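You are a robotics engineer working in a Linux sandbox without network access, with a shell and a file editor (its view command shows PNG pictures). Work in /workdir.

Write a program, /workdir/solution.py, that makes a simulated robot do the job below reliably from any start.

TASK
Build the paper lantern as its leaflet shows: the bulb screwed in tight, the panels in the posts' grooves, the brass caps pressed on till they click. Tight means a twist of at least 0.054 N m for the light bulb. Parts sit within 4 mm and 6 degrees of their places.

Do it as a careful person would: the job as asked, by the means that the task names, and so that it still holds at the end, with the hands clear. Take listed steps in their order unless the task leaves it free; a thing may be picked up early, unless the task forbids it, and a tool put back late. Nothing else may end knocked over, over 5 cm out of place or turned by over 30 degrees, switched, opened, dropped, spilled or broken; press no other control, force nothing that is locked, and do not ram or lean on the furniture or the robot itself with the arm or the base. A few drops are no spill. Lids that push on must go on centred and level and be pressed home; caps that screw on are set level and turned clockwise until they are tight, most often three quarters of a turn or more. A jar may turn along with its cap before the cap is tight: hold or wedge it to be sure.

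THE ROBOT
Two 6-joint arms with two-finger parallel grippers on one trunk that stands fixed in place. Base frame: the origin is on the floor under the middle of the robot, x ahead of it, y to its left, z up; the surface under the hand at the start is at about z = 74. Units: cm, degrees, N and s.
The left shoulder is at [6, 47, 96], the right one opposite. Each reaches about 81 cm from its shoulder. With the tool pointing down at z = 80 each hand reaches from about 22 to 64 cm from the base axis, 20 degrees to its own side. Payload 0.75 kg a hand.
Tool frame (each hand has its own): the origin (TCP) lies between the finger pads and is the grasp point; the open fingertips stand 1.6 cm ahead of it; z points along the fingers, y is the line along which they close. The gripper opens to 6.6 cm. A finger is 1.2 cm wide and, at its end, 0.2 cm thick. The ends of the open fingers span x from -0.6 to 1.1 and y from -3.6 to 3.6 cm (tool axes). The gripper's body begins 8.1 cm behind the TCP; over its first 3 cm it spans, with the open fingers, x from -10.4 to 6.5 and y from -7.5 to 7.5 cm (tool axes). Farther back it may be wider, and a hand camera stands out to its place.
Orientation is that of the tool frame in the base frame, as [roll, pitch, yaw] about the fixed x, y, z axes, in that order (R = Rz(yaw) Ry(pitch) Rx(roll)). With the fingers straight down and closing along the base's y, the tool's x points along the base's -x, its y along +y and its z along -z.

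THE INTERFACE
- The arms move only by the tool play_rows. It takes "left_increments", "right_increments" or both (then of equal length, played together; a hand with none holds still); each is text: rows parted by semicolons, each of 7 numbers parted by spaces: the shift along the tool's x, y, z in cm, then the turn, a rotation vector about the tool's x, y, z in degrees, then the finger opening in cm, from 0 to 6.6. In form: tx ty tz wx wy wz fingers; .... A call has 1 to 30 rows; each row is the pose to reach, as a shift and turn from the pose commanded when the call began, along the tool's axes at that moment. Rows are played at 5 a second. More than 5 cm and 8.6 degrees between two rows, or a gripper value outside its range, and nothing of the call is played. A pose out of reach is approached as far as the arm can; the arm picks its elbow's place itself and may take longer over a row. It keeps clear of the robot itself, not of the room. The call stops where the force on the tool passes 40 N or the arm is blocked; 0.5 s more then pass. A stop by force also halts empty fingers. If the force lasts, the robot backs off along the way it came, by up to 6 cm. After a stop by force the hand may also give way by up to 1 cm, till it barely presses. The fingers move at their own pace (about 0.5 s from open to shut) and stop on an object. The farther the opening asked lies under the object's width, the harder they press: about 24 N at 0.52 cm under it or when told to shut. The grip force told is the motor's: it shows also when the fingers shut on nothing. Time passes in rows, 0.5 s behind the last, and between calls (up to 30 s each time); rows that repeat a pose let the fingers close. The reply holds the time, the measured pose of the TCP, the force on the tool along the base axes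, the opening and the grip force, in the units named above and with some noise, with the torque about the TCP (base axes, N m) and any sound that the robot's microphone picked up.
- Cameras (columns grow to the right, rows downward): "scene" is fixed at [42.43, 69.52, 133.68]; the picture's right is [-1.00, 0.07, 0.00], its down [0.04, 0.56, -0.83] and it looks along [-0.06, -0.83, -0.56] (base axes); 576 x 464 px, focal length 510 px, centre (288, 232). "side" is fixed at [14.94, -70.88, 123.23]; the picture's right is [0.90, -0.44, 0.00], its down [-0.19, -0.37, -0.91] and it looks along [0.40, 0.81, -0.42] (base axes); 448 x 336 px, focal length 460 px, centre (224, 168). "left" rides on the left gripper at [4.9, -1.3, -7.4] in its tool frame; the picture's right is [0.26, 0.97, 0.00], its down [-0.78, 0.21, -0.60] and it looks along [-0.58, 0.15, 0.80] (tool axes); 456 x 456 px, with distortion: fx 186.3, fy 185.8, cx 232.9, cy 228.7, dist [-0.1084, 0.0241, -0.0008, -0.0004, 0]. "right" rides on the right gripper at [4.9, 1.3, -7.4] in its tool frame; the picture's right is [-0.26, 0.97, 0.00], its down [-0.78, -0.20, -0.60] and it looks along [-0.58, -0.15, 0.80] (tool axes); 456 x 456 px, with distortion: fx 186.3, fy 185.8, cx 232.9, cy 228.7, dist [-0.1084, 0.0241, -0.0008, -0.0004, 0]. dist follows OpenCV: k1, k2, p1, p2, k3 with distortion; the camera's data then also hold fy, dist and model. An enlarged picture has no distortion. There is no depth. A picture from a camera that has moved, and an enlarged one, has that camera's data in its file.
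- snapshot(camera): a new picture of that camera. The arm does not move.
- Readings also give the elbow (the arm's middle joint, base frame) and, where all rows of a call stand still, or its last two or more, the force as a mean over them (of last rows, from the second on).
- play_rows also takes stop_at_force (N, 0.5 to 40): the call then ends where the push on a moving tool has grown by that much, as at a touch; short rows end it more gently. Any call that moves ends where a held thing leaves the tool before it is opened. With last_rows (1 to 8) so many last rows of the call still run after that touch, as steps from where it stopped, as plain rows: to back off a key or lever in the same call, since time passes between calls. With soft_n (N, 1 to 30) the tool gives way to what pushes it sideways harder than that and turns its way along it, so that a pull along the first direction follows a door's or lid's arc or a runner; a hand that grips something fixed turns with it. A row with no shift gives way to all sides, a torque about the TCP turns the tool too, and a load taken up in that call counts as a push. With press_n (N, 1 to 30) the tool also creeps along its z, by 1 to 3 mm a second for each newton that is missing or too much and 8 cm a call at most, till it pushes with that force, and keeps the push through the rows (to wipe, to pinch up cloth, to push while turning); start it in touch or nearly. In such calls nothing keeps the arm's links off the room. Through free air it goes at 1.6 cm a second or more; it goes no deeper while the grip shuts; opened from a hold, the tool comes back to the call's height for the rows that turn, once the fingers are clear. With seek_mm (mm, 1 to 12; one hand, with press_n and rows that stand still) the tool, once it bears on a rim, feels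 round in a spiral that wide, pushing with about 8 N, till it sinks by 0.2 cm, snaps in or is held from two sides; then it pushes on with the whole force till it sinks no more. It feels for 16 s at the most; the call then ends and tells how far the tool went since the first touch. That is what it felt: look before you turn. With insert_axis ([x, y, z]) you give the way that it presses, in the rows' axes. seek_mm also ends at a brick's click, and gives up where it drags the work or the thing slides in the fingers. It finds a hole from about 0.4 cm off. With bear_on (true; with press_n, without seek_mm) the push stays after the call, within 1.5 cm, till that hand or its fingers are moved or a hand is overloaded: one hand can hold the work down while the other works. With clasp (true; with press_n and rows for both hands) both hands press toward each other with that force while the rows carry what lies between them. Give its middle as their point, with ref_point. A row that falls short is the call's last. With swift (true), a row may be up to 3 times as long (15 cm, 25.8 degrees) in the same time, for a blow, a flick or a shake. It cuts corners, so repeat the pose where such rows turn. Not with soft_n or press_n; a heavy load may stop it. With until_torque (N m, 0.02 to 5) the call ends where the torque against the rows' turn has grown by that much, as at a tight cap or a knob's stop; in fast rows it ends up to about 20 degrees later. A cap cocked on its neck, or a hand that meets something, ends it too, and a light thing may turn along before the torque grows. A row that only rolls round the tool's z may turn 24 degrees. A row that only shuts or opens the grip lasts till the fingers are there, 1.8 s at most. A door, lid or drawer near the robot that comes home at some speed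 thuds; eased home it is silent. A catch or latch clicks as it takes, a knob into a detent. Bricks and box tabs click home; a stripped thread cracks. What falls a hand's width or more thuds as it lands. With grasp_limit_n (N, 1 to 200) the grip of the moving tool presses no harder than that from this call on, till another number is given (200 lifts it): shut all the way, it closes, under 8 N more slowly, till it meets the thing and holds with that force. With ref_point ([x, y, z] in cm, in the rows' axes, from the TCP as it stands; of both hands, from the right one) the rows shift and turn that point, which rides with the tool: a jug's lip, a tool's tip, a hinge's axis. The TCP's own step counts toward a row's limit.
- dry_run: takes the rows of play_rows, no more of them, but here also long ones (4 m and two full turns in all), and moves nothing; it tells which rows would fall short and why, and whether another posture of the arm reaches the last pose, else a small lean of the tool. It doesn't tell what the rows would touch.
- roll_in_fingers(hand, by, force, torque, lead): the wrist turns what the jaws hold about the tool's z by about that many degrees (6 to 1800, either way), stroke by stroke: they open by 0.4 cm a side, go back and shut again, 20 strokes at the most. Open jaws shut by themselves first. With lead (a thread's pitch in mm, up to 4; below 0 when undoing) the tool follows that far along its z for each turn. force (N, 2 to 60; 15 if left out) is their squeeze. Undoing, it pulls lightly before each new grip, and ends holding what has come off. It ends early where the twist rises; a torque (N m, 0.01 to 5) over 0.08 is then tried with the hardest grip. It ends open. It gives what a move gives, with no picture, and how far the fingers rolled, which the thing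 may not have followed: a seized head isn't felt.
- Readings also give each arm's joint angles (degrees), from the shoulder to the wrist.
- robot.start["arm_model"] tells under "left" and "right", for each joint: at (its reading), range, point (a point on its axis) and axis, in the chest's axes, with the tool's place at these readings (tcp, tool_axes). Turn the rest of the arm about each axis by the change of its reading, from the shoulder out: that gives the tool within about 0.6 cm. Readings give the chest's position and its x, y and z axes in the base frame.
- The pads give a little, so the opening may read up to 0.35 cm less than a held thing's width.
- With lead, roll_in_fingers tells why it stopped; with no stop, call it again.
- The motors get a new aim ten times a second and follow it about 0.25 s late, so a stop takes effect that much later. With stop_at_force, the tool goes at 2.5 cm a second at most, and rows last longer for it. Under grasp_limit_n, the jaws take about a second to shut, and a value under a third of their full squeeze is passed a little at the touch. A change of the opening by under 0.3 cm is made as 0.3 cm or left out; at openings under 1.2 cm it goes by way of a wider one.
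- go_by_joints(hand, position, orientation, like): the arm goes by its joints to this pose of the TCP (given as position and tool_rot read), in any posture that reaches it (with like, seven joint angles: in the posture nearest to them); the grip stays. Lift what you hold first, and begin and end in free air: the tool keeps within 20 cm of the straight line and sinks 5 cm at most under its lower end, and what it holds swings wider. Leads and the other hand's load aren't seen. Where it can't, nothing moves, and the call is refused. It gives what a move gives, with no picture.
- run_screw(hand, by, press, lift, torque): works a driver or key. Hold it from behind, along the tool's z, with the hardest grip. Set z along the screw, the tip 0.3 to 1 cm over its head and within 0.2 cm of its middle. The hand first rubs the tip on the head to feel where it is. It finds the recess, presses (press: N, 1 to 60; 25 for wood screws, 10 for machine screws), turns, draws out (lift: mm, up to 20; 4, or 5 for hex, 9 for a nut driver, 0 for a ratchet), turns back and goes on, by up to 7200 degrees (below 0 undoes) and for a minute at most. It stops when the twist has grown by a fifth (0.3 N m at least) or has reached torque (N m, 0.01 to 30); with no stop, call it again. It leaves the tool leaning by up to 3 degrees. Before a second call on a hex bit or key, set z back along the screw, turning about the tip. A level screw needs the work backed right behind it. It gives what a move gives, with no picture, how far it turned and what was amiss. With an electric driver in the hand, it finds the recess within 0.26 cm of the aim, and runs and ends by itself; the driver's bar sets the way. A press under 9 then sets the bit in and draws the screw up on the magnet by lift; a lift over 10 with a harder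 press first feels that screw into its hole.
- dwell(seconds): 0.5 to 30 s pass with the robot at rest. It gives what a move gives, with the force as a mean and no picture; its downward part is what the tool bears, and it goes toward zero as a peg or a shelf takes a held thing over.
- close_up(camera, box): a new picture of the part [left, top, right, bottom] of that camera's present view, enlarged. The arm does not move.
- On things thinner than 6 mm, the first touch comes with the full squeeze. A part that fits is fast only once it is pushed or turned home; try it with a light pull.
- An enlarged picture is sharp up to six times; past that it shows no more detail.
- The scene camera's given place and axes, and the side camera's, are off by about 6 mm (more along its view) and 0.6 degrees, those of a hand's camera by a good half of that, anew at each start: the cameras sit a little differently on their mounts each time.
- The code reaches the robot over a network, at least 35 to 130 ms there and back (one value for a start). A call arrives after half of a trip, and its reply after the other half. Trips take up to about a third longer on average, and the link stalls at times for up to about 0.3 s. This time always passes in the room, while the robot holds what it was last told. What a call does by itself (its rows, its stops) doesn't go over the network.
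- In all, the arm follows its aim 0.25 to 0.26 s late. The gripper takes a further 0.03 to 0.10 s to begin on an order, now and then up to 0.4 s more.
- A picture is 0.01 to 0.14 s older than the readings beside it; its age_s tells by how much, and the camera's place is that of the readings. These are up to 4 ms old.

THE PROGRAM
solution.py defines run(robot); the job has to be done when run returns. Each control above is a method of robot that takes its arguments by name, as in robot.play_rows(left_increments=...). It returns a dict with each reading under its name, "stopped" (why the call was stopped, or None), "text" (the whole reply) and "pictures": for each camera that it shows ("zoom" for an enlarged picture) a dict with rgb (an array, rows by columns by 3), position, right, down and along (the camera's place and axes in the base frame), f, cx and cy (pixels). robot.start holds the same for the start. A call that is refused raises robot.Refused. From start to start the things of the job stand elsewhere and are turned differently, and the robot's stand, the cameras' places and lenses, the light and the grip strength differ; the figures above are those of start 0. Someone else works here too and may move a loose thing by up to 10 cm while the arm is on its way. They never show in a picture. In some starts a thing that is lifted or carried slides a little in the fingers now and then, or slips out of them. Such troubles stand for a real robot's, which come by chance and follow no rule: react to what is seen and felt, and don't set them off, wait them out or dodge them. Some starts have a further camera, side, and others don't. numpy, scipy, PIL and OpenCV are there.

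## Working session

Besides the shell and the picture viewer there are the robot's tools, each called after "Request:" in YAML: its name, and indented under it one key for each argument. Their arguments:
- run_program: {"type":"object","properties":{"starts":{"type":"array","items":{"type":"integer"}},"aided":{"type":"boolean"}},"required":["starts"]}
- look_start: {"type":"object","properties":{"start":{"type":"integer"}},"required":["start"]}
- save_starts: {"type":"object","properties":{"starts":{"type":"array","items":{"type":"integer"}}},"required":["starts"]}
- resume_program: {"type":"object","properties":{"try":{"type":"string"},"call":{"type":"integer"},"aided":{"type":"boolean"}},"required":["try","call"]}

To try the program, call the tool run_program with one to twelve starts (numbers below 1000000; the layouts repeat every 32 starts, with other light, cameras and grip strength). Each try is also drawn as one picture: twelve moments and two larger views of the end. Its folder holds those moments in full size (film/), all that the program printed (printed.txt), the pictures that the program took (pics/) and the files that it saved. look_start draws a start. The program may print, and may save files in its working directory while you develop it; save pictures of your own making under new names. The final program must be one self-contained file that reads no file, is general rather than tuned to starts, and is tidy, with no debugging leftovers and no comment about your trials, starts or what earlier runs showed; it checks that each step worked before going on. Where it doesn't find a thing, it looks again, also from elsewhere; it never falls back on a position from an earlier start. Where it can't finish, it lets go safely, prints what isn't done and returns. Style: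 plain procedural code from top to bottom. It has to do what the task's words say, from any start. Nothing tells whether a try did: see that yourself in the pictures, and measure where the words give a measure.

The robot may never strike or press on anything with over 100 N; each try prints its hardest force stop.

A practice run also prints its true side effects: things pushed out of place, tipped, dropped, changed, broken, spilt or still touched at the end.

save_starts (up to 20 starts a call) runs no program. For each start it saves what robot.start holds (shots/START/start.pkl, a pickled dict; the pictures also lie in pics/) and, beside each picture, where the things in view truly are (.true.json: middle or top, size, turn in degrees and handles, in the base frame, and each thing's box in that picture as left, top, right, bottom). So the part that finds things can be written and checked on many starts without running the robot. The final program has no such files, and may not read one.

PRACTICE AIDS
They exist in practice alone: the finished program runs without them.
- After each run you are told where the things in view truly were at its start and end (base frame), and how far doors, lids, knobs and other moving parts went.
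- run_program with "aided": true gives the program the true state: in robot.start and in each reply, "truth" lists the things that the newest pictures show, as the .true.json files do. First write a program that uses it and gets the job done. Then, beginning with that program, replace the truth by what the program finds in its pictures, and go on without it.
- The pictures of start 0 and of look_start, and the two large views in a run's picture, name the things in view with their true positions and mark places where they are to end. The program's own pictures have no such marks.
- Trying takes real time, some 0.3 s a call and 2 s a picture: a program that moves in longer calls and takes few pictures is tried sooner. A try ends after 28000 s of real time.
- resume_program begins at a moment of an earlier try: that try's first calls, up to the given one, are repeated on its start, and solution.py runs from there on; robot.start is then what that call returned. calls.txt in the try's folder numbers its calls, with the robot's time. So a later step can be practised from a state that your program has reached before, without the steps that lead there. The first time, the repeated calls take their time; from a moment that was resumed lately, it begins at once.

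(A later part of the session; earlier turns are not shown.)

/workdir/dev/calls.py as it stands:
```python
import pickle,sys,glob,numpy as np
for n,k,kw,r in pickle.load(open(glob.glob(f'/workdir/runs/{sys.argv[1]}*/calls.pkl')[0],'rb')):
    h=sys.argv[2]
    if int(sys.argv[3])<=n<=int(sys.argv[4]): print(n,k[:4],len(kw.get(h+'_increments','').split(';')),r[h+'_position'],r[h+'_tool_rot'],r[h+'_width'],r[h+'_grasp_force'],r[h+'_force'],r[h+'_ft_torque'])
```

```bash
cd /workdir && python3 dev/calls.py 029_start2 right 442 462; cat src/e_motion.py
```

```text
443 play 16 [49.26, -0.93, 100.89] [-178.8, 32.9, -119.6] 2.59 0.0 [-8.0, -7.7, -3.4] [0.15, -0.09, 0.03]
445 play 4 [49.63, -0.63, 98.95] [-179.6, 34.6, -120.3] 2.59 0.1 [9.6, 7.9, 1.1] [-0.09, 0.08, 0.03]
446 play 4 [50.6, 0.71, 96.96] [-179.5, 34.9, -120.4] 2.59 0.0 [-6.8, -7.3, -0.5] [-0.07, 0.11, 0.03]
447 play 2 [50.43, 0.58, 96.73] [-179.2, 34.8, -120.3] 2.59 0.0 [9.6, 10.1, 0.5] [-0.1, 0.06, 0.04]
448 play 3 [50.4, 0.61, 96.68] [-179.0, 34.9, -120.3] 0.61 0.1 [11.2, 10.2, -0.6] [-0.05, 0.13, 0.07]
449 play 8 [50.39, 0.47, 95.45] [-178.7, 34.6, -119.9] 0.64 1.2 [1.4, 2.6, 5.4] [-0.11, 0.06, 0.07]
450 play 2 [50.18, -0.01, 94.11] [-178.9, 32.1, -119.7] 0.61 0.1 [-3.9, -4.8, 1.0] [0.11, -0.05, -0.02]
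451 play 5 [50.49, 0.65, 95.88] [-179.3, 35.1, -120.2] 0.61 0.1 [2.2, 1.3, -3.2] [-0.09, 0.04, 0.03]
452 play 3 [50.32, 0.57, 99.04] [-179.4, 34.9, -120.3] 2.42 0.1 [1.0, 0.0, -3.4] [0.15, -0.03, 0.02]
453 play 3 [49.18, -1.4, 100.46] [-179.3, 32.2, -120.1] 2.7 0.1 [9.5, 9.3, 0.5] [0.13, -0.04, -0.02]
455 play 3 [49.68, -0.48, 99.4] [-179.1, 32.5, -119.9] 2.7 0.0 [-7.9, -6.7, -2.5] [0.04, 0.02, 0.03]
456 play 3 [50.46, 0.71, 96.87] [-179.1, 32.4, -120.0] 2.7 0.0 [-7.3, -7.8, -0.6] [-0.03, 0.12, 0.04]
457 play 3 [50.61, 0.84, 96.98] [-178.9, 33.0, -120.0] 0.61 0.0 [2.2, 2.0, 2.4] [-0.06, 0.14, 0.04]
458 play 5 [50.37, 0.47, 95.12] [-178.7, 31.3, -119.7] 0.61 0.0 [-7.2, -7.4, 1.0] [0.16, -0.07, -0.04]
459 play 2 [50.23, 0.15, 94.34] [-178.8, 30.1, -119.8] 0.61 0.0 [-1.2, -1.2, 1.1] [0.11, -0.04, 0.01]
460 play 3 [50.41, 0.26, 93.7] [-178.9, 29.1, -119.9] 0.61 0.2 [-8.4, -9.2, -1.5] [0.13, -0.06, 0.01]
461 play 4 [50.38, 0.57, 95.59] [-179.0, 32.2, -120.3] 0.61 0.1 [5.2, 6.1, -2.3] [-0.02, -0.1, 0.03]
462 play 3 [50.42, 0.82, 98.83] [-179.3, 32.5, -120.0] 2.4 0.0 [-8.8, -8.2, -2.2] [0.16, -0.08, -0.01]


# ---------------------------------------------------------------- keeping clear of things

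FAR = 6.0
GROUND = [(np.eye(4), np.array([((20, -120, 60), (120, 120, TABLE - 0.01))])),
          (np.eye(4), np.array([((-30, -70, 70), (18.5, 70, 84))]))]


def box_list(bodies):
    """The poses of the middles of all the bodies' boxes, and their half sizes."""
    return (np.concatenate([pose[..., None, :, :] @ shift(*boxes.mean(1).T) for pose, boxes in bodies], -3),
            np.concatenate([(boxes[:, 1] - boxes[:, 0]) / 2 for _, boxes in bodies]))


def gaps(moving, fixed, far=FAR):
    """For each of the moving bodies' stacked poses, their distance from the fixed boxes (by separating axes)."""
    (a, half_a), (b, half_b) = box_list(moving), fixed
    local = ((a[:, :, None, None, :3, 3] - b[:, None, :3, 3]) @ b[:, :3, :3])[..., 0, :]
    rough = np.linalg.norm(np.maximum(np.abs(local) - half_b, 0), axis=-1) - np.linalg.norm(half_a, axis=1)[:, None]
    n, k, m = np.nonzero(rough < far)
    own = np.swapaxes(a[n, k, :3, :3], 1, 2) @ b[m, :3, :3]
    square = np.broadcast_to(np.eye(3), own.shape)
    axes = unit(np.concatenate([square, own, np.cross(square[:, :, None], own[:, None] + 1e-7).reshape(-1, 9, 3)], 1))
    apart = (np.abs(axes @ local[n, k, m, :, None]) - np.abs(axes) @ half_b[m, :, None]
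             - np.abs(axes @ np.swapaxes(own, 1, 2)) @ half_a[k, :, None])
    result = np.full(len(a), far)
    np.minimum.at(result, n, apart.max(1)[:, 0])
    return result


def grown(bodies, margin):
    return [(pose, boxes + np.array([[-margin], [margin]])) for pose, boxes in bodies]


def holder_of(cell, name):
    while name is not None and name not in HANDS:
        name = cell["parents"][name]
    return name


def arm_at(cell, hand, q, opening=None):
    """The bodies of an arm at these joint angles, with the part that it holds."""
    arm, links = cell["arms"][hand], link_poses(shoulder(cell, hand), q)
    bodies = arm_bodies(hand, links, arm["width"] if opening is None else opening)
    return bodies + [(links[6] @ cell["poses"][name], shape_of(name)["boxes"]) for name in [arm["holds"]] if name]


def loose_bodies(cell, without=()):
    return [(pose_of(cell, name), shape_of(name)["boxes"]) for name in parts(cell)
            if name not in without and cell["parents"][name] not in without and not holder_of(cell, name)]


def room(cell, without=(), more=()):
    """The boxes of everything but the arms."""
    return box_list(GROUND + cell["scenery"] + cell["ceiling"] + loose_bodies(cell, without) + list(more))


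def other_arm(cell, hand):
    return grown(arm_at(cell, OTHER[hand], joints(cell, OTHER[hand])), 2.0)


# ---------------------------------------------------------------- finding a way

JOINT_REACH = np.array([45, 45, 35, 20, 22, 12])


def finely(way, step=1.0):
    """More postures along a way through the joints' space, so that no part of the arm goes far between two."""
    way = np.asarray(way)
    along = np.r_[0, np.cumsum(np.linalg.norm(np.diff(way, axis=0) * JOINT_REACH, axis=1) + 1e-6)]
    places = np.union1d(along, np.arange(0, along[-1], step))
    return np.stack([np.interp(places, along, joint) for joint in way.T], 1)


def straight_way(cell, hand, start, end):
    count = int(np.linalg.norm(start[:3, 3] - end[:3, 3]) / 0.7) + 3
    return posture(shoulder(cell, hand), between(start, end, np.linspace(0, 1, count)))


def find_way(cell, hand, goal, margin, fixed):
    """Postures that lead to the goal with a margin, which may be less near tight ends. None if there are none."""
    base, rng = shoulder(cell, hand), cell["random"]
    ends = np.array([joints(cell, hand), goal])
    tools = forward(base, ends)
    tight = gaps(arm_at(cell, hand, ends), fixed)

    def clear(qs):
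        from_ends = np.linalg.norm((qs[:, None] - ends) * JOINT_REACH, axis=2)
        needed = np.minimum(margin, (tight - 0.15 + 0.1 * from_ends).min(1))
        return gaps(arm_at(cell, hand, qs), fixed, margin + 0.1) >= needed

    if clear(finely(ends, 1.5)).all():
        return ends
    beside = [shift(0, 0, up) @ tools @ shift(0, 0, -back) for up in (0, 3, 7, 12, 18) for back in (0, 3, 8)][1:]
    around = (ends[0] + rng.uniform(size=(90, 1)) * (ends[1] - ends[0])
              + DEG * rng.normal((0, -18, 0, 0, 0, 0), (14, 14, 18, 20, 22, 22), (90, 6)))
    nodes = np.concatenate([posture(base, np.concatenate(beside)), around])
    nodes = np.concatenate([ends, nodes[(joint_room(nodes) > -8 * DEG) & clear(nodes)]])
    cost = np.linalg.norm((nodes[:, None] - nodes) * JOINT_REACH, axis=2) + 4
    checked = set()
    for _ in range(500):
        before = dijkstra(cost, indices=0, return_predecessors=True)[1]
        if before[1] < 0:
            break
        route = [1]
        while route[0]:
            route.insert(0, before[route[0]])
        for a, b in zip(route, route[1:]):
            if (a, b) not in checked and not clear(finely(nodes[[a, b]], 1.5)).all():
                cost[a, b] = cost[b, a] = np.inf
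                break
            checked.add((a, b))
        else:
            return nodes[route]
    return None


# ---------------------------------------------------------------- moving
# A joint trails its command: by its friction, in the direction that it last turned, and by what it
# sags. Both grow with the lever of the hand's weight. What is left over is learned on the spot as a trim.

FRICTION = DEG * np.array([[0.11, 0.03, 0.2, 0.17, 0.22, 0.12], [0, 0.016, 0.0075, 0, 0, 0]])
SAG = DEG * np.array([[0, 0.18, 0, 0, 0, 0], [0, 0.027, 0.013, 0.06, 0.03, 0]])
STIFFNESS = np.array([43, 265, 227, 10.4, 37, 10.4]) * 100
PARKED = {"left": DEG * np.array([-55, -45, 105, 0, 100, 0]), "right": DEG * np.array([55, -45, 105, 0, 100, 0])}


def torques(links, point, force):
    return np.r_[force, np.cross(point, force)] @ joint_twists(links)


def give(cell, hand, links, force):
    """How far the joints give way when the hand exerts a force at the foot of what it holds, or at its tips."""
    held = cell["arms"][hand]["holds"]
    return torques(links, apply(links[6], cell["poses"][held][:3, 3] if held else TIPS), force) / STIFFNESS


def aim_for(cell, hand, q):
    """The command that brings an arm to a true posture."""
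    arm, links = cell["arms"][hand], link_poses(shoulder(cell, hand), q)
    levers = torques(links, apply(links[6], (0, 0, -12)), Z)
    lag = arm["way"] * (FRICTION[0] + FRICTION[1] * np.abs(levers)) + SAG[0] + SAG[1] * levers
    return q - joints(cell, hand) + arm["read"] + lag + arm["trim"] + give(cell, hand, links, arm["lift"] * Z)


def play(cell, hand, aims, opening=None, **options):
    """Sends rows that command these joint angles. Gives the robot's last reply."""
    arm = cell["arms"][hand]
    if opening is not None:
        arm["opening"] = opening
    for first in range(0, len(aims), 30):
        chunk = aims[first:first + 30]
        steps = inverse(forward(SHOULDER[hand], arm["aim"])) @ forward(SHOULDER[hand], chunk)
        rows = [np.r_[to_twist(step) / (1, 1, 1, DEG, DEG, DEG), arm["opening"]] for step in steps]
        text = "; ".join(" ".join(f"{value:.4f}" for value in row) for row in rows)
        reply = note(cell, cell["robot"].play_rows(**{hand + "_increments": text}, **options))
        arm["aim"] = chunk[-1]
        if reply["stopped"]:
            restate_aim(cell, hand)
        if arm["holds"] and arm["width"] < 0.2:
            name, arm["holds"], arm["lift"] = arm["holds"], None, 0
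            lose(cell, name)
            raise RuntimeError(f"{name} is no longer in the hand")
        if reply["stopped"]:
            break
    return reply


def restate_aim(cell, hand):
    """After the robot has moved or stopped by itself, commands the pose at which the hand is."""
    arm = cell["arms"][hand]
    arm.update(trim=np.zeros(6), way=np.zeros(6), goal=joints(cell, hand))
    arm["aim"] = aim_for(cell, hand, arm["goal"])
    tool = forward(SHOULDER[hand], arm["aim"])
    angles = np.insert(arm["aim"] * JOINT_SIGN[hand] / DEG, 2, 0)
    try:
        note(cell, cell["robot"].go_by_joints(hand=hand, position=tool[:3, 3].tolist(), like=angles.tolist(),
                                              orientation=Rotation.from_matrix(tool[:3, :3]).as_euler("xyz", True).tolist()))
    except cell["robot"].Refused:
        pass


def follow(cell, hand, way, pace=3.0, hold=0, **options):
    """Moves along a way of true postures, by about pace cm a row. Gives the robot's last reply."""
    arm = cell["arms"][hand]
    way = finely(way, 0.5)
    aims, arm["goal"] = [arm["aim"]], way[-1]
    for before, q in zip(way, way[1:]):
        arm["way"] = np.clip(arm["way"] + (q - before) / (0.05 * DEG), -1, 1)
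        arm["trim"] = arm["trim"] * np.exp(-np.abs(q - before).max() / (30 * DEG))
        aims.append(aim_for(cell, hand, q))
    tools = forward(SHOULDER[hand], np.array(aims))
    steps = np.abs(np.diff(aims, axis=0)).max(1) / (2.0 * DEG)
    for k, step in enumerate(inverse(tools[:-1]) @ tools[1:]):
        twist = to_twist(step)
        steps[k] = max(steps[k], np.linalg.norm(twist[:3]), np.linalg.norm(twist[3:]) / (1.8 * DEG)) + 1e-9
    along = np.r_[0, np.cumsum(steps)]
    count = int(along[-1] / pace) + 1
    share = np.arange(1, count + 1) / count
    places = np.r_[share - 0.5 * np.sin(2 * np.pi * share) / (2 * np.pi), np.ones(hold)] * along[-1]
    return play(cell, hand, np.stack([np.interp(places, along, joint) for joint in np.array(aims).T], 1), **options)


def go_straight(cell, hand, pose, pace=1.5, **options):
    return follow(cell, hand, straight_way(cell, hand, pose_of(cell, hand), pose), pace, **options)


def push(cell, hand, steps, pace=0.8, **options):
    """Goes on from the last goal through tool poses, each with a force that the hand exerts if it is held there."""
    qs = [posture(shoulder(cell, hand), tool) for tool, _ in steps]
    way = [q + give(cell, hand, link_poses(shoulder(cell, hand), q), force) for q, (_, force) in zip(qs, steps)]
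    return follow(cell, hand, [cell["arms"][hand]["goal"]] + way, pace, **options)


def settle(cell, hand, pose, tolerance=0.2, point=(0, 0, 0), tries=4):
    """Brings a point of the tool, in free air, to where it is with the tool at this pose."""
    arm, goal = cell["arms"][hand], posture(shoulder(cell, hand), pose)
    go_straight(cell, hand, pose, 1.2)
    for _ in range(tries):
        if np.linalg.norm(apply(pose_of(cell, hand), point) - apply(pose, point)) < tolerance:
            break
        miss = goal - joints(cell, hand)
        arm["trim"] = arm["trim"] + np.clip(0.5 * miss, -0.5 * DEG, 0.5 * DEG)
        follow(cell, hand, [joints(cell, hand), goal], 1.5)


def set_fingers(cell, hand, opening, **options):
    return play(cell, hand, np.array([cell["arms"][hand]["aim"]] * 3), opening, **options)


def travel(cell, hand, goal, pace=3.0, **options):
    """Goes to a posture round all that is known. Tells whether the hand got there."""
    for margin in (2.5, 1.6, 1.0):
        way = find_way(cell, hand, goal, margin, room(cell, more=other_arm(cell, hand)))
        if way is not None:
            return not follow(cell, hand, way, pace * min(1, margin / 2), **options)["stopped"]
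    return False


def make_room(cell, hand, postures):
    """Parks the other arm if this one, on its way through these postures, would come near it."""
    way = finely(np.concatenate([[joints(cell, hand)], postures]), 4.0)
    if gaps(arm_at(cell, hand, way), box_list(other_arm(cell, hand))).min() < 3:
        travel(cell, OTHER[hand], PARKED[OTHER[hand]])
```

```bash
cd /workdir && python3 dev/calls.py 029_start0 right 448 461;  python3 dev/calls.py 029_start0 right 477 491; python3 dev/calls.py 029_start4 right 470 491; cat dev/calls.py; sed -n 442,452p runs/029_start2/calls.txt | cut -c1-400
```

```text
449 play 30 [47.09, 0.32, 102.03] [156.7, 35.9, -139.8] 2.59 0.1 [-7.7, -6.3, -3.0] [0.17, -0.03, -0.1]
450 play 8 [49.53, -2.62, 100.31] [-178.4, 30.3, -118.6] 2.59 0.0 [-7.4, -6.9, -2.5] [0.16, -0.07, -0.04]
452 play 2 [49.71, -1.84, 98.85] [-177.9, 30.1, -118.2] 2.59 0.0 [-7.2, -6.7, -1.7] [-0.05, 0.1, 0.01]
453 play 3 [50.46, -0.59, 96.56] [-177.7, 30.1, -118.2] 2.59 0.0 [-7.7, -7.7, -1.5] [-0.01, 0.15, 0.06]
454 play 3 [50.51, -0.57, 96.55] [-177.6, 30.1, -118.2] 0.58 0.0 [-7.6, -8.7, -2.3] [-0.02, 0.03, -0.01]
455 play 5 [50.55, -0.63, 95.37] [-177.3, 30.0, -117.7] 0.64 1.9 [3.7, 3.4, 7.8] [-0.09, 0.07, 0.0]
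456 play 2 [50.39, -0.94, 95.16] [-177.4, 28.8, -117.8] 0.67 2.1 [-6.0, -5.0, 7.2] [0.17, -0.14, -0.02]
457 play 3 [50.77, -0.64, 95.13] [-177.0, 28.6, -117.7] 0.67 2.6 [-6.2, -7.4, 8.0] [0.21, -0.11, -0.03]
458 play 3 [50.61, -1.62, 92.94] [-177.4, 25.1, -118.3] 0.53 0.0 [-2.7, -5.0, 4.6] [0.13, -0.11, -0.03]
459 play 6 [50.84, -1.06, 95.23] [-177.8, 29.4, -118.7] 0.54 0.0 [5.8, 5.2, -0.9] [-0.12, 0.0, -0.04]
460 play 3 [50.5, -0.58, 98.48] [-177.7, 29.9, -118.3] 2.44 0.1 [-8.6, -7.2, -3.0] [0.1, -0.11, 0.0]
461 play 26 [59.29, -8.16, 79.29] [-179.1, 40.1, -146.9] 4.24 0.1 [1.6, 0.8, 1.7] [-0.07, 0.15, -0.1]
478 play 26 [39.59, -0.59, 100.81] [-178.6, 10.2, -119.0] 2.58 0.0 [-7.4, -8.9, -4.4] [0.09, -0.13, 0.0]
480 play 2 [39.76, -0.5, 99.11] [-179.0, 9.9, -119.1] 2.58 0.1 [1.0, 1.8, 2.4] [-0.15, 0.03, 0.03]
481 play 3 [40.02, -0.03, 96.52] [-179.0, 10.0, -119.2] 2.58 0.0 [1.0, 1.6, 3.3] [-0.15, 0.07, 0.0]
482 play 3 [39.93, 0.01, 96.42] [-179.0, 10.0, -118.9] 0.58 0.1 [-0.1, -2.0, 1.6] [-0.01, 0.09, 0.0]
483 play 3 [40.03, 0.13, 95.37] [-178.9, 10.3, -118.8] 0.68 2.5 [5.2, 6.6, 10.8] [-0.06, 0.15, 0.0]
484 play 2 [39.95, -0.04, 95.33] [-178.9, 9.7, -118.8] 0.71 3.1 [-1.2, -1.4, 9.2] [0.13, -0.05, 0.0]
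485 play 2 [40.01, -0.01, 95.34] [-178.8, 9.6, -118.8] 0.71 3.4 [-5.9, -7.0, 7.4] [0.13, 0.01, 0.0]
486 play 1 [40.08, 0.07, 95.32] [-178.9, 9.4, -118.8] 0.73 3.8 [-5.8, -7.5, 10.3] [0.16, 0.0, 0.0]
487 play 1 [40.14, 0.13, 95.28] [-178.7, 9.3, -118.9] 0.72 19.4 [-4.8, -6.2, 14.3] [0.13, -0.15, -0.02]
488 play 2 [40.04, 0.03, 95.17] [-178.6, 9.0, -118.9] 0.71 19.0 [4.2, 6.5, 24.5] [0.09, 0.09, -0.01]
489 play 5 [40.11, -0.19, 95.26] [-178.8, 9.5, -119.0] 0.62 0.0 [4.3, 7.4, 6.1] [-0.11, 0.18, 0.02]
490 go_b 1 [40.1, -0.25, 95.28] [-178.8, 9.3, -119.1] 0.62 0.7 [-3.6, -5.4, -1.7] [0.11, -0.06, 0.03]
491 play 3 [39.95, 0.17, 98.49] [-178.9, 9.8, -119.1] 2.42 0.1 [-8.5, -10.5, -2.8] [0.04, -0.13, 0.04]
471 play 12 [48.4, -2.96, 100.55] [-179.8, -20.5, 60.5] 2.58 0.0 [-10.5, -10.3, -4.5] [0.15, -0.06, 0.02]
473 play 2 [48.72, -2.3, 99.21] [-179.4, -20.9, 59.9] 2.58 0.1 [-4.0, -5.3, -0.4] [-0.07, 0.13, 0.06]
474 play 3 [49.23, -1.58, 96.38] [-179.0, -20.5, 59.8] 2.58 0.0 [-8.8, -9.8, -1.9] [-0.14, 0.09, -0.01]
475 play 3 [49.23, -1.43, 96.34] [-179.0, -20.7, 59.8] 0.57 0.0 [-9.6, -10.6, -2.9] [-0.04, 0.07, -0.03]
476 play 4 [49.24, -1.63, 95.26] [-179.3, -20.0, 60.0] 0.57 0.5 [12.2, 12.3, 3.9] [-0.09, 0.15, 0.03]
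477 play 5 [49.0, -2.02, 94.71] [-179.5, -19.0, 60.0] 0.6 0.9 [-4.1, -6.6, 5.4] [0.09, -0.19, -0.06]
478 play 4 [49.32, -2.0, 93.62] [-179.4, -17.5, 59.9] 0.57 0.4 [-12.4, -12.1, -2.8] [0.15, -0.09, 0.03]
479 play 4 [49.19, -1.61, 95.45] [-179.0, -20.7, 59.8] 0.57 0.7 [12.9, 12.4, 3.0] [-0.14, 0.1, 0.04]
480 play 4 [49.24, -1.61, 98.25] [-179.3, -20.5, 59.9] 2.37 0.0 [-9.4, -9.9, -3.8] [0.12, -0.09, 0.03]
481 play 3 [48.25, -3.03, 100.55] [-179.6, -20.3, 60.5] 2.67 0.0 [12.3, 11.5, 3.6] [-0.13, 0.11, 0.0]
483 play 3 [48.85, -2.46, 99.02] [-179.6, -20.4, 60.6] 2.67 0.3 [-9.6, -9.6, -2.9] [-0.19, 0.1, -0.01]
484 play 3 [49.21, -1.8, 95.84] [-179.5, -19.4, 60.6] 2.67 0.1 [-8.7, -9.8, -2.5] [-0.06, 0.12, -0.01]
485 play 2 [49.35, -1.27, 96.66] [-179.8, -21.3, 60.6] 2.67 0.1 [1.2, 1.0, -4.0] [0.09, -0.16, 0.02]
486 play 2 [49.05, -1.58, 95.93] [-179.4, -19.9, 60.5] 2.67 0.1 [8.9, 9.5, 1.9] [-0.06, 0.18, 0.02]
487 play 3 [49.02, -1.6, 95.7] [-179.4, -19.7, 60.4] 0.54 0.0 [6.1, 7.7, 0.0] [0.09, -0.03, 0.0]
488 play 4 [49.12, -1.63, 95.3] [-179.7, -20.1, 60.4] 0.54 0.1 [12.7, 13.1, 2.6] [-0.13, 0.14, -0.02]
489 play 5 [49.02, -2.12, 94.19] [-179.6, -18.3, 60.5] 0.54 0.3 [-3.6, -3.3, 0.6] [0.08, -0.16, 0.0]
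490 play 4 [49.26, -1.61, 95.59] [-179.7, -20.7, 60.6] 0.54 0.1 [0.9, 0.8, -3.4] [0.07, -0.18, 0.01]
491 play 5 [49.18, -1.59, 98.34] [-179.8, -20.3, 60.6] 2.43 0.0 [-10.2, -10.1, -3.4] [0.09, -0.07, 0.0]
import pickle,sys,glob,numpy as np
for n,k,kw,r in pickle.load(open(glob.glob(f'/workdir/runs/{sys.argv[1]}*/calls.pkl')[0],'rb')):
    h=sys.argv[2]
    if int(sys.argv[3])<=n<=int(sys.argv[4]): print(n,k[:4],len(kw.get(h+'_increments','').split(';')),r[h+'_position'],r[h+'_tool_rot'],r[h+'_width'],r[h+'_grasp_force'],r[h+'_force'],r[h+'_ft_torque'])
442 849.2 s close_up
443 853.2 s play_rows
444 853.3 s close_up
445 855.0 s play_rows
446 856.3 s play_rows
447 857.3 s play_rows
448 858.6 s play_rows
449 860.8 s play_rows
450 861.8 s play_rows
451 863.3 s play_rows
452 864.5 s play_rows
```

```bash
cd /workdir && cat src/b_shapes.py; grep -n "TIPS" src/*.py | cut -c1-160; sed -n '/^def set_cap/,/^def pressing_pose/p' src/j_steps.py
```

```text
# ---------------------------------------------------------------- the shapes of the parts
# A shape has lines (two ends and the normals of the two faces that meet there), perhaps the profile
# of a turned body, and boxes (low and high corner) that it fills. Each part stands on its z = 0.

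CORNERS = np.array([(1, 1), (-1, 1), (-1, -1), (1, -1)])
PITCH = 5.44
BASE_TOP, HOLE_FLOOR, SOCKET_TOP = 2.8, 0.8, 4.78
POST_SHOULDER, POST_TIP = 15.48, 17.6
PANEL_HALF, PANEL_HEIGHT = 4.9, 13.4
PLATE, HANDLE_LOW, HANDLE_TOP = 1.0, 3.22, 4.63
POST_TOP = HOLE_FLOOR + POST_SHOULDER
SLOTS = {**{f"post {k + 1}": shift(0, y, 0) for k, y in enumerate((-7.8, -2.6, 2.6, 7.8))},
         **{f"panel {k + 1}": flat_pose(x, 4.5, np.pi / 2, 0.4) for k, x in enumerate((12, 16, 20, 24))}}


def outline(points, normal):
    points = np.array(points, float)
    return [(start, end, normal, normal) for start, end in zip(points, np.roll(points, -1, 0))]


def circle(x, y, z, radius, normal=Z):
    angles = np.arange(20) * np.pi / 10
    return outline([(x + 1.008 * radius * np.cos(a), y + 1.008 * radius * np.sin(a), z) for a in angles], normal)


def prism(points, low, high):
    """The edges of an upright prism whose cross-section runs anticlockwise."""
    points = np.c_[points, np.zeros(len(points))]
    ends = np.roll(points, -1, 0)
    normals = unit(np.cross(ends - points, Z))
    lines = []
    for start, end, normal, before in zip(points, ends, normals, np.roll(normals, 1, 0)):
        lines.append((start + high * Z, end + high * Z, normal, Z))
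        lines.append((start + low * Z, end + low * Z, normal, -Z))
        if np.cross(before, normal)[2] > 0:
            lines.append((start + low * Z, start + high * Z, before, normal))
    return lines


def block(x, y, low, high):
    return (-x, -y, low), (x, y, high)


def make_shape(lines, solid, profile=None, more_boxes=()):
    return {"lines": np.array(lines, float).reshape(-1, 4, 3), "solid": np.array(solid, float).reshape(-1, 2, 3),
            "profile": None if profile is None else np.array(profile, float),
            "boxes": np.array(list(solid) + list(more_boxes), float).reshape(-1, 2, 3)}


def base_shape():
    lines = prism(7.0 * CORNERS, 0.035, 2.71) + circle(0, 0, SOCKET_TOP, 0.935)
    for corner in CORNERS:
        lines += outline(np.c_[PITCH * corner + 0.84 * CORNERS, [BASE_TOP] * 4], Z)
    socket = [(1.59, BASE_TOP), (1.59, SOCKET_TOP - 0.05), (0.9, SOCKET_TOP - 0.05)]
    return make_shape(lines, [block(7, 7, 0, BASE_TOP - 0.03)], socket, [block(1.5, 1.5, BASE_TOP, SOCKET_TOP)])


def post_shape(grooved=True):
    """The grooves face the post's own +x and +y."""
    half = [(0.8, -0.8)] + grooved * [(0.8, -0.303), (0.4, -0.303), (0.4, 0.303), (0.8, 0.303)]
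    section = half + [(0.8, 0.8)] + [(y, x) for x, y in half[::-1]] + [(-0.8, -0.8)]
    pin = [(0.355, POST_SHOULDER), (0.355, 17.1), (0.164, POST_TIP), (0, POST_TIP)]
    return make_shape(prism(section, 0, POST_SHOULDER), [block(0.8, 0.8, 0, POST_SHOULDER)], pin,
                      [block(0.33, 0.33, POST_SHOULDER, POST_TIP)])


def panel_shape():
    """The panel's own x runs along its width."""
    lines = prism(CORNERS * (PANEL_HALF, 0.25), 0, PANEL_HEIGHT)
    window = np.array([(4.23 * a, 0, PANEL_HEIGHT / 2 + 6.02 * b) for a, b in CORNERS])
    for start, end in zip(window, np.roll(window, -1, 0)):
        inward = unit(np.cross(end - start, Y))
        lines.append((start, end, inward, inward))
    lines += outline(window + 0.25 * Y, Y) + outline(window - 0.25 * Y, -Y)
    return make_shape(lines, [], None, [block(PANEL_HALF, 0.25, 0, PANEL_HEIGHT)])


def frame_shape():
    """The handle runs along the frame's own x."""
    lines = prism(6.7 * CORNERS, 0, PLATE) + prism(4.125 * CORNERS[::-1], 0, PLATE)
    lines += prism(CORNERS * (5.74, 0.61), HANDLE_LOW, HANDLE_TOP)
    boxes = [block(5.74, 0.61, HANDLE_LOW, HANDLE_TOP)]
    for a, b in CORNERS:
        lines += circle(PITCH * a, PITCH * b, PLATE, 0.425) + circle(PITCH * a, PITCH * b, 0, 0.425, -Z)
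    for low, high in ((4.125, 6.7), (-6.7, -4.125)):
        boxes += [((low, -6.7, 0), (high, 6.7, PLATE)), ((-6.7, low, 0), (6.7, high, PLATE)),
                  ((0.9 * (low + high) / 2 - 0.6, -0.5, PLATE), (0.9 * (low + high) / 2 + 0.6, 0.5, HANDLE_LOW))]
    return make_shape(lines, boxes)


def racks_shape():
    """The racks of the posts and the panels. They are known by the outlines of what stands in them."""
    lines, solid = [], []
    for name, place in SLOTS.items():
        half, top = ((0.8, 0.8), POST_SHOULDER) if "post" in name else ((0.25, PANEL_HALF), PANEL_HEIGHT + 0.4)
        lines += prism(place[:2, 3] + CORNERS * half, 2.2, top)
        solid.append((np.r_[place[:2, 3] - half, 0], np.r_[place[:2, 3] + half, top]))
    wood = [block(2.05, 10.6, 0, 2.2), ((9.9, -1, 0), (26.1, 10, 0.4)), ((10.8, 0.5, 0.4), (25.2, 8.5, 2.5))]
    return dict(make_shape(lines, solid), boxes=np.array(wood))


def cap_shape():
    profile = [(0, 0), (0.76, 0), (0.85, 0.09), (0.85, 1.19), (0.6, 1.39), (0.85, 1.85), (0.62, 2.34), (0.05, 2.71),
               (0, 2.71)]
    return make_shape(circle(0, 0, 0, 0.49, -Z), [], profile, [block(0.8, 0.8, 0, 2.6)])


def bulb_shape():
    profile = [(0, 0), (0.3, 0.07), (0.62, 0.3), (0.78, 0.55), (0.78, 1.76), (1.14, 1.76), (1.29, 2.3), (1.47, 3.63),
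               (1.74, 4.87), (1.74, 5.84), (1.25, 6.9), (0.45, 7.33), (0, 7.38)]
    return make_shape([], [], profile, [block(0.75, 0.75, 0, 1.76), block(1.35, 1.35, 1.76, 3.6),
                                        block(1.65, 1.65, 3.6, 7.2)])


SHAPES = {"base": base_shape(), "post": post_shape(), "panel": panel_shape(), "frame": frame_shape(),
          "cap": cap_shape(), "bulb": bulb_shape(), "racks": racks_shape()}
PLAIN_POST = post_shape(False)
GROOVE_LINE = make_shape([((0.8, 0, 2.5), (0.8, 0, POST_SHOULDER - 0.3), X, X)], [])


def kind_of(name):
    return name.rstrip("0123456789 ")


def shape_of(name):
    return SHAPES[kind_of(name)]


# ---------------------------------------------------------------- the shape of an arm

FINGER_TIP = 1.55
TIPS = np.array([0.3, 0, FINGER_TIP])
HAND_BODY = np.array([((-2.5, -7.5, -11.2), (3.2, 7.5, -8.1)), ((-3, -3, -18), (3.5, 3, -11.2)),
                      ((-10.8, -2.6, -15), (-2.5, 2.6, -9))])
CAMERA_STALK = np.array([((3.2, 0.1, -10), (6.3, 2.5, -6.3))])
ARM_LINKS = {1: [((-2.5, -3.5, 0), (2.5, 3.5, 30)), ((-2.5, -3.5, 27), (9, 3.5, 33))],
             2: [((-2.6, -3.3, 0), (2.6, 3.3, 30))], 4: [((-2.8, -3, -2.5), (2.8, 3, 4))]}


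def mirrored(boxes):
    return np.sort(boxes * (1, -1, 1), axis=1)


def finger_bodies(tool, opening, slices=(0, 0.5, 1.2, 2.4, 4.2, 9.7)):
    """Both fingers as steps: they widen and thicken from the tip back."""
    finger = np.array([((-0.3 - 0.31 * taper, 0, FINGER_TIP - back),
                        (0.9 + 0.34 * taper, 0.2 + 0.33 * taper, FINGER_TIP - front))
                       for front, back, taper in zip(slices, slices[1:], np.minimum(slices[1:], 6.6))])
    return [(tool @ shift(0, opening / 2, 0), finger), (tool @ shift(0, -opening / 2, 0), mirrored(finger))]


def body_boxes(hand):
    return np.concatenate([HAND_BODY, CAMERA_STALK if hand == "right" else mirrored(CAMERA_STALK)])


def arm_bodies(hand, links, opening):
    """The arm as bodies: each a pose with the boxes that it carries."""
    return ([(links[k], np.array(boxes, float)) for k, boxes in ARM_LINKS.items()]
            + [(links[6], body_boxes(hand))] + finger_bodies(links[6], opening))
src/b_shapes.py:134:TIPS = np.array([0.3, 0, FINGER_TIP])
src/e_motion.py:136:    return torques(links, apply(links[6], cell["poses"][held][:3, 3] if held else TIPS), force) / STIFFNESS
src/j_steps.py:263:    tools, options = shift(*top) @ tool_turn(azimuth, lean) @ shift(*-TIPS), []
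src/j_steps.py:284:        rest, against = apply(pose_of(cell, hand), TIPS), np.zeros(3)
src/j_steps.py:287:            drift = apply(pose_of(cell, hand), TIPS) - rest
def set_cap(cell, name, corner):
    hand, k = fetch(cell, name, seat(cell, GOALS["cap"][corner]))
    goal, cell["snaps"] = GOALS["cap"][corner][k], 0
    bring_over(cell, hand, seat(cell, goal), RISE["cap"])
    for _ in range(6):
        let_sway(cell)
        line_up(cell, hand, "frame", [(0, 0, 0)], 0.06)
        hover(cell, hand, shift(0, 0, 1.6) @ on_frame(cell, goal), 0.12, 4)
        ease_in(cell, hand, (shift(0, 0, 0.5) @ on_frame(cell, goal), -1.5 * Z), pace=0.5)
        let_sway(cell)
        line_up(cell, hand, "frame", [(0, 0, 0)], 0.1)
        offset = pose_of(cell, name)[:3, 3] - on_frame(cell, goal)[:3, 3]
        if offset[2] < 0.6 and np.hypot(*offset[:2]) < 0.5:
            place = inverse(pose_of(cell, "frame")) @ shift(0, 0, 0.2) @ on_frame(cell, goal)
            let_go(cell, hand, place, doubt((0.06, 0.06, 0.15), 2), "frame")
            return
        ease_in(cell, hand, (shift(0, 0, RISE["cap"]) @ on_frame(cell, goal), 0 * Z))
    raise RuntimeError(f"{name} does not go onto its pin")


def pressing_pose(cell, name):
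```

```bash
cd /workdir && ./vw 029_start2 2 600 444 454 >/dev/null; cat vw; ls runs/029_start2/ runs/029_start2/film
```

```text
#!/usr/bin/env python3
# mv RUN cols size n n n ... : montage of logged views -> /tmp/m.png
import sys,glob,numpy as np,cv2
from PIL import Image
run,cols,size=sys.argv[1],int(sys.argv[2]),int(sys.argv[3]);ims=[]
for n in sys.argv[4:]:
    raw=n.endswith('r');n=int(n.rstrip('r'))
    if raw:
        import pickle;im=pickle.load(open(glob.glob(f'/workdir/runs/{run}*/views/{n:04d}.pkl')[0],'rb'))[1]['rgb']
    else: im=np.array(Image.open(glob.glob(f'/workdir/runs/{run}*/views/{n:04d}.jpg')[0]))
    s=size/max(im.shape[:2]);im=cv2.resize(im,None,fx=s,fy=s,interpolation=cv2.INTER_AREA if s<1 else cv2.INTER_CUBIC);cv2.putText(im,str(n),(3,14),0,.5,(255,255,0),1);ims.append(im)
h=max(i.shape[0] for i in ims);w=max(i.shape[1] for i in ims);W=np.zeros((h*((len(ims)+cols-1)//cols),w*cols,3),np.uint8)
for k,i in enumerate(ims): W[k//cols*h:k//cols*h+i.shape[0],k%cols*w:k%cols*w+i.shape[1]]=i
Image.fromarray(W).save('/tmp/m.png')
runs/029_start2/:
calls.pkl
calls.txt
cp_0074.pkl
cp_0092.pkl
cp_0109.pkl
cp_0186.pkl
cp_0210.pkl
cp_0238.pkl
cp_0259.pkl
cp_0280.pkl
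cp_0306.pkl
cp_0330.pkl
cp_0357.pkl
cp_0385.pkl
cp_0424.pkl
cp_0442.pkl
film
film.png
log.txt
pics
printed.txt
solution.py
views

runs/029_start2/film:
00_0s.png
01_31s.png
02_63s.png
03_118s.png
04_161s.png
05_221s.png
06_279s.png
07_345s.png
08_431s.png
09_604s.png
10_747s.png
11_917s.png
```

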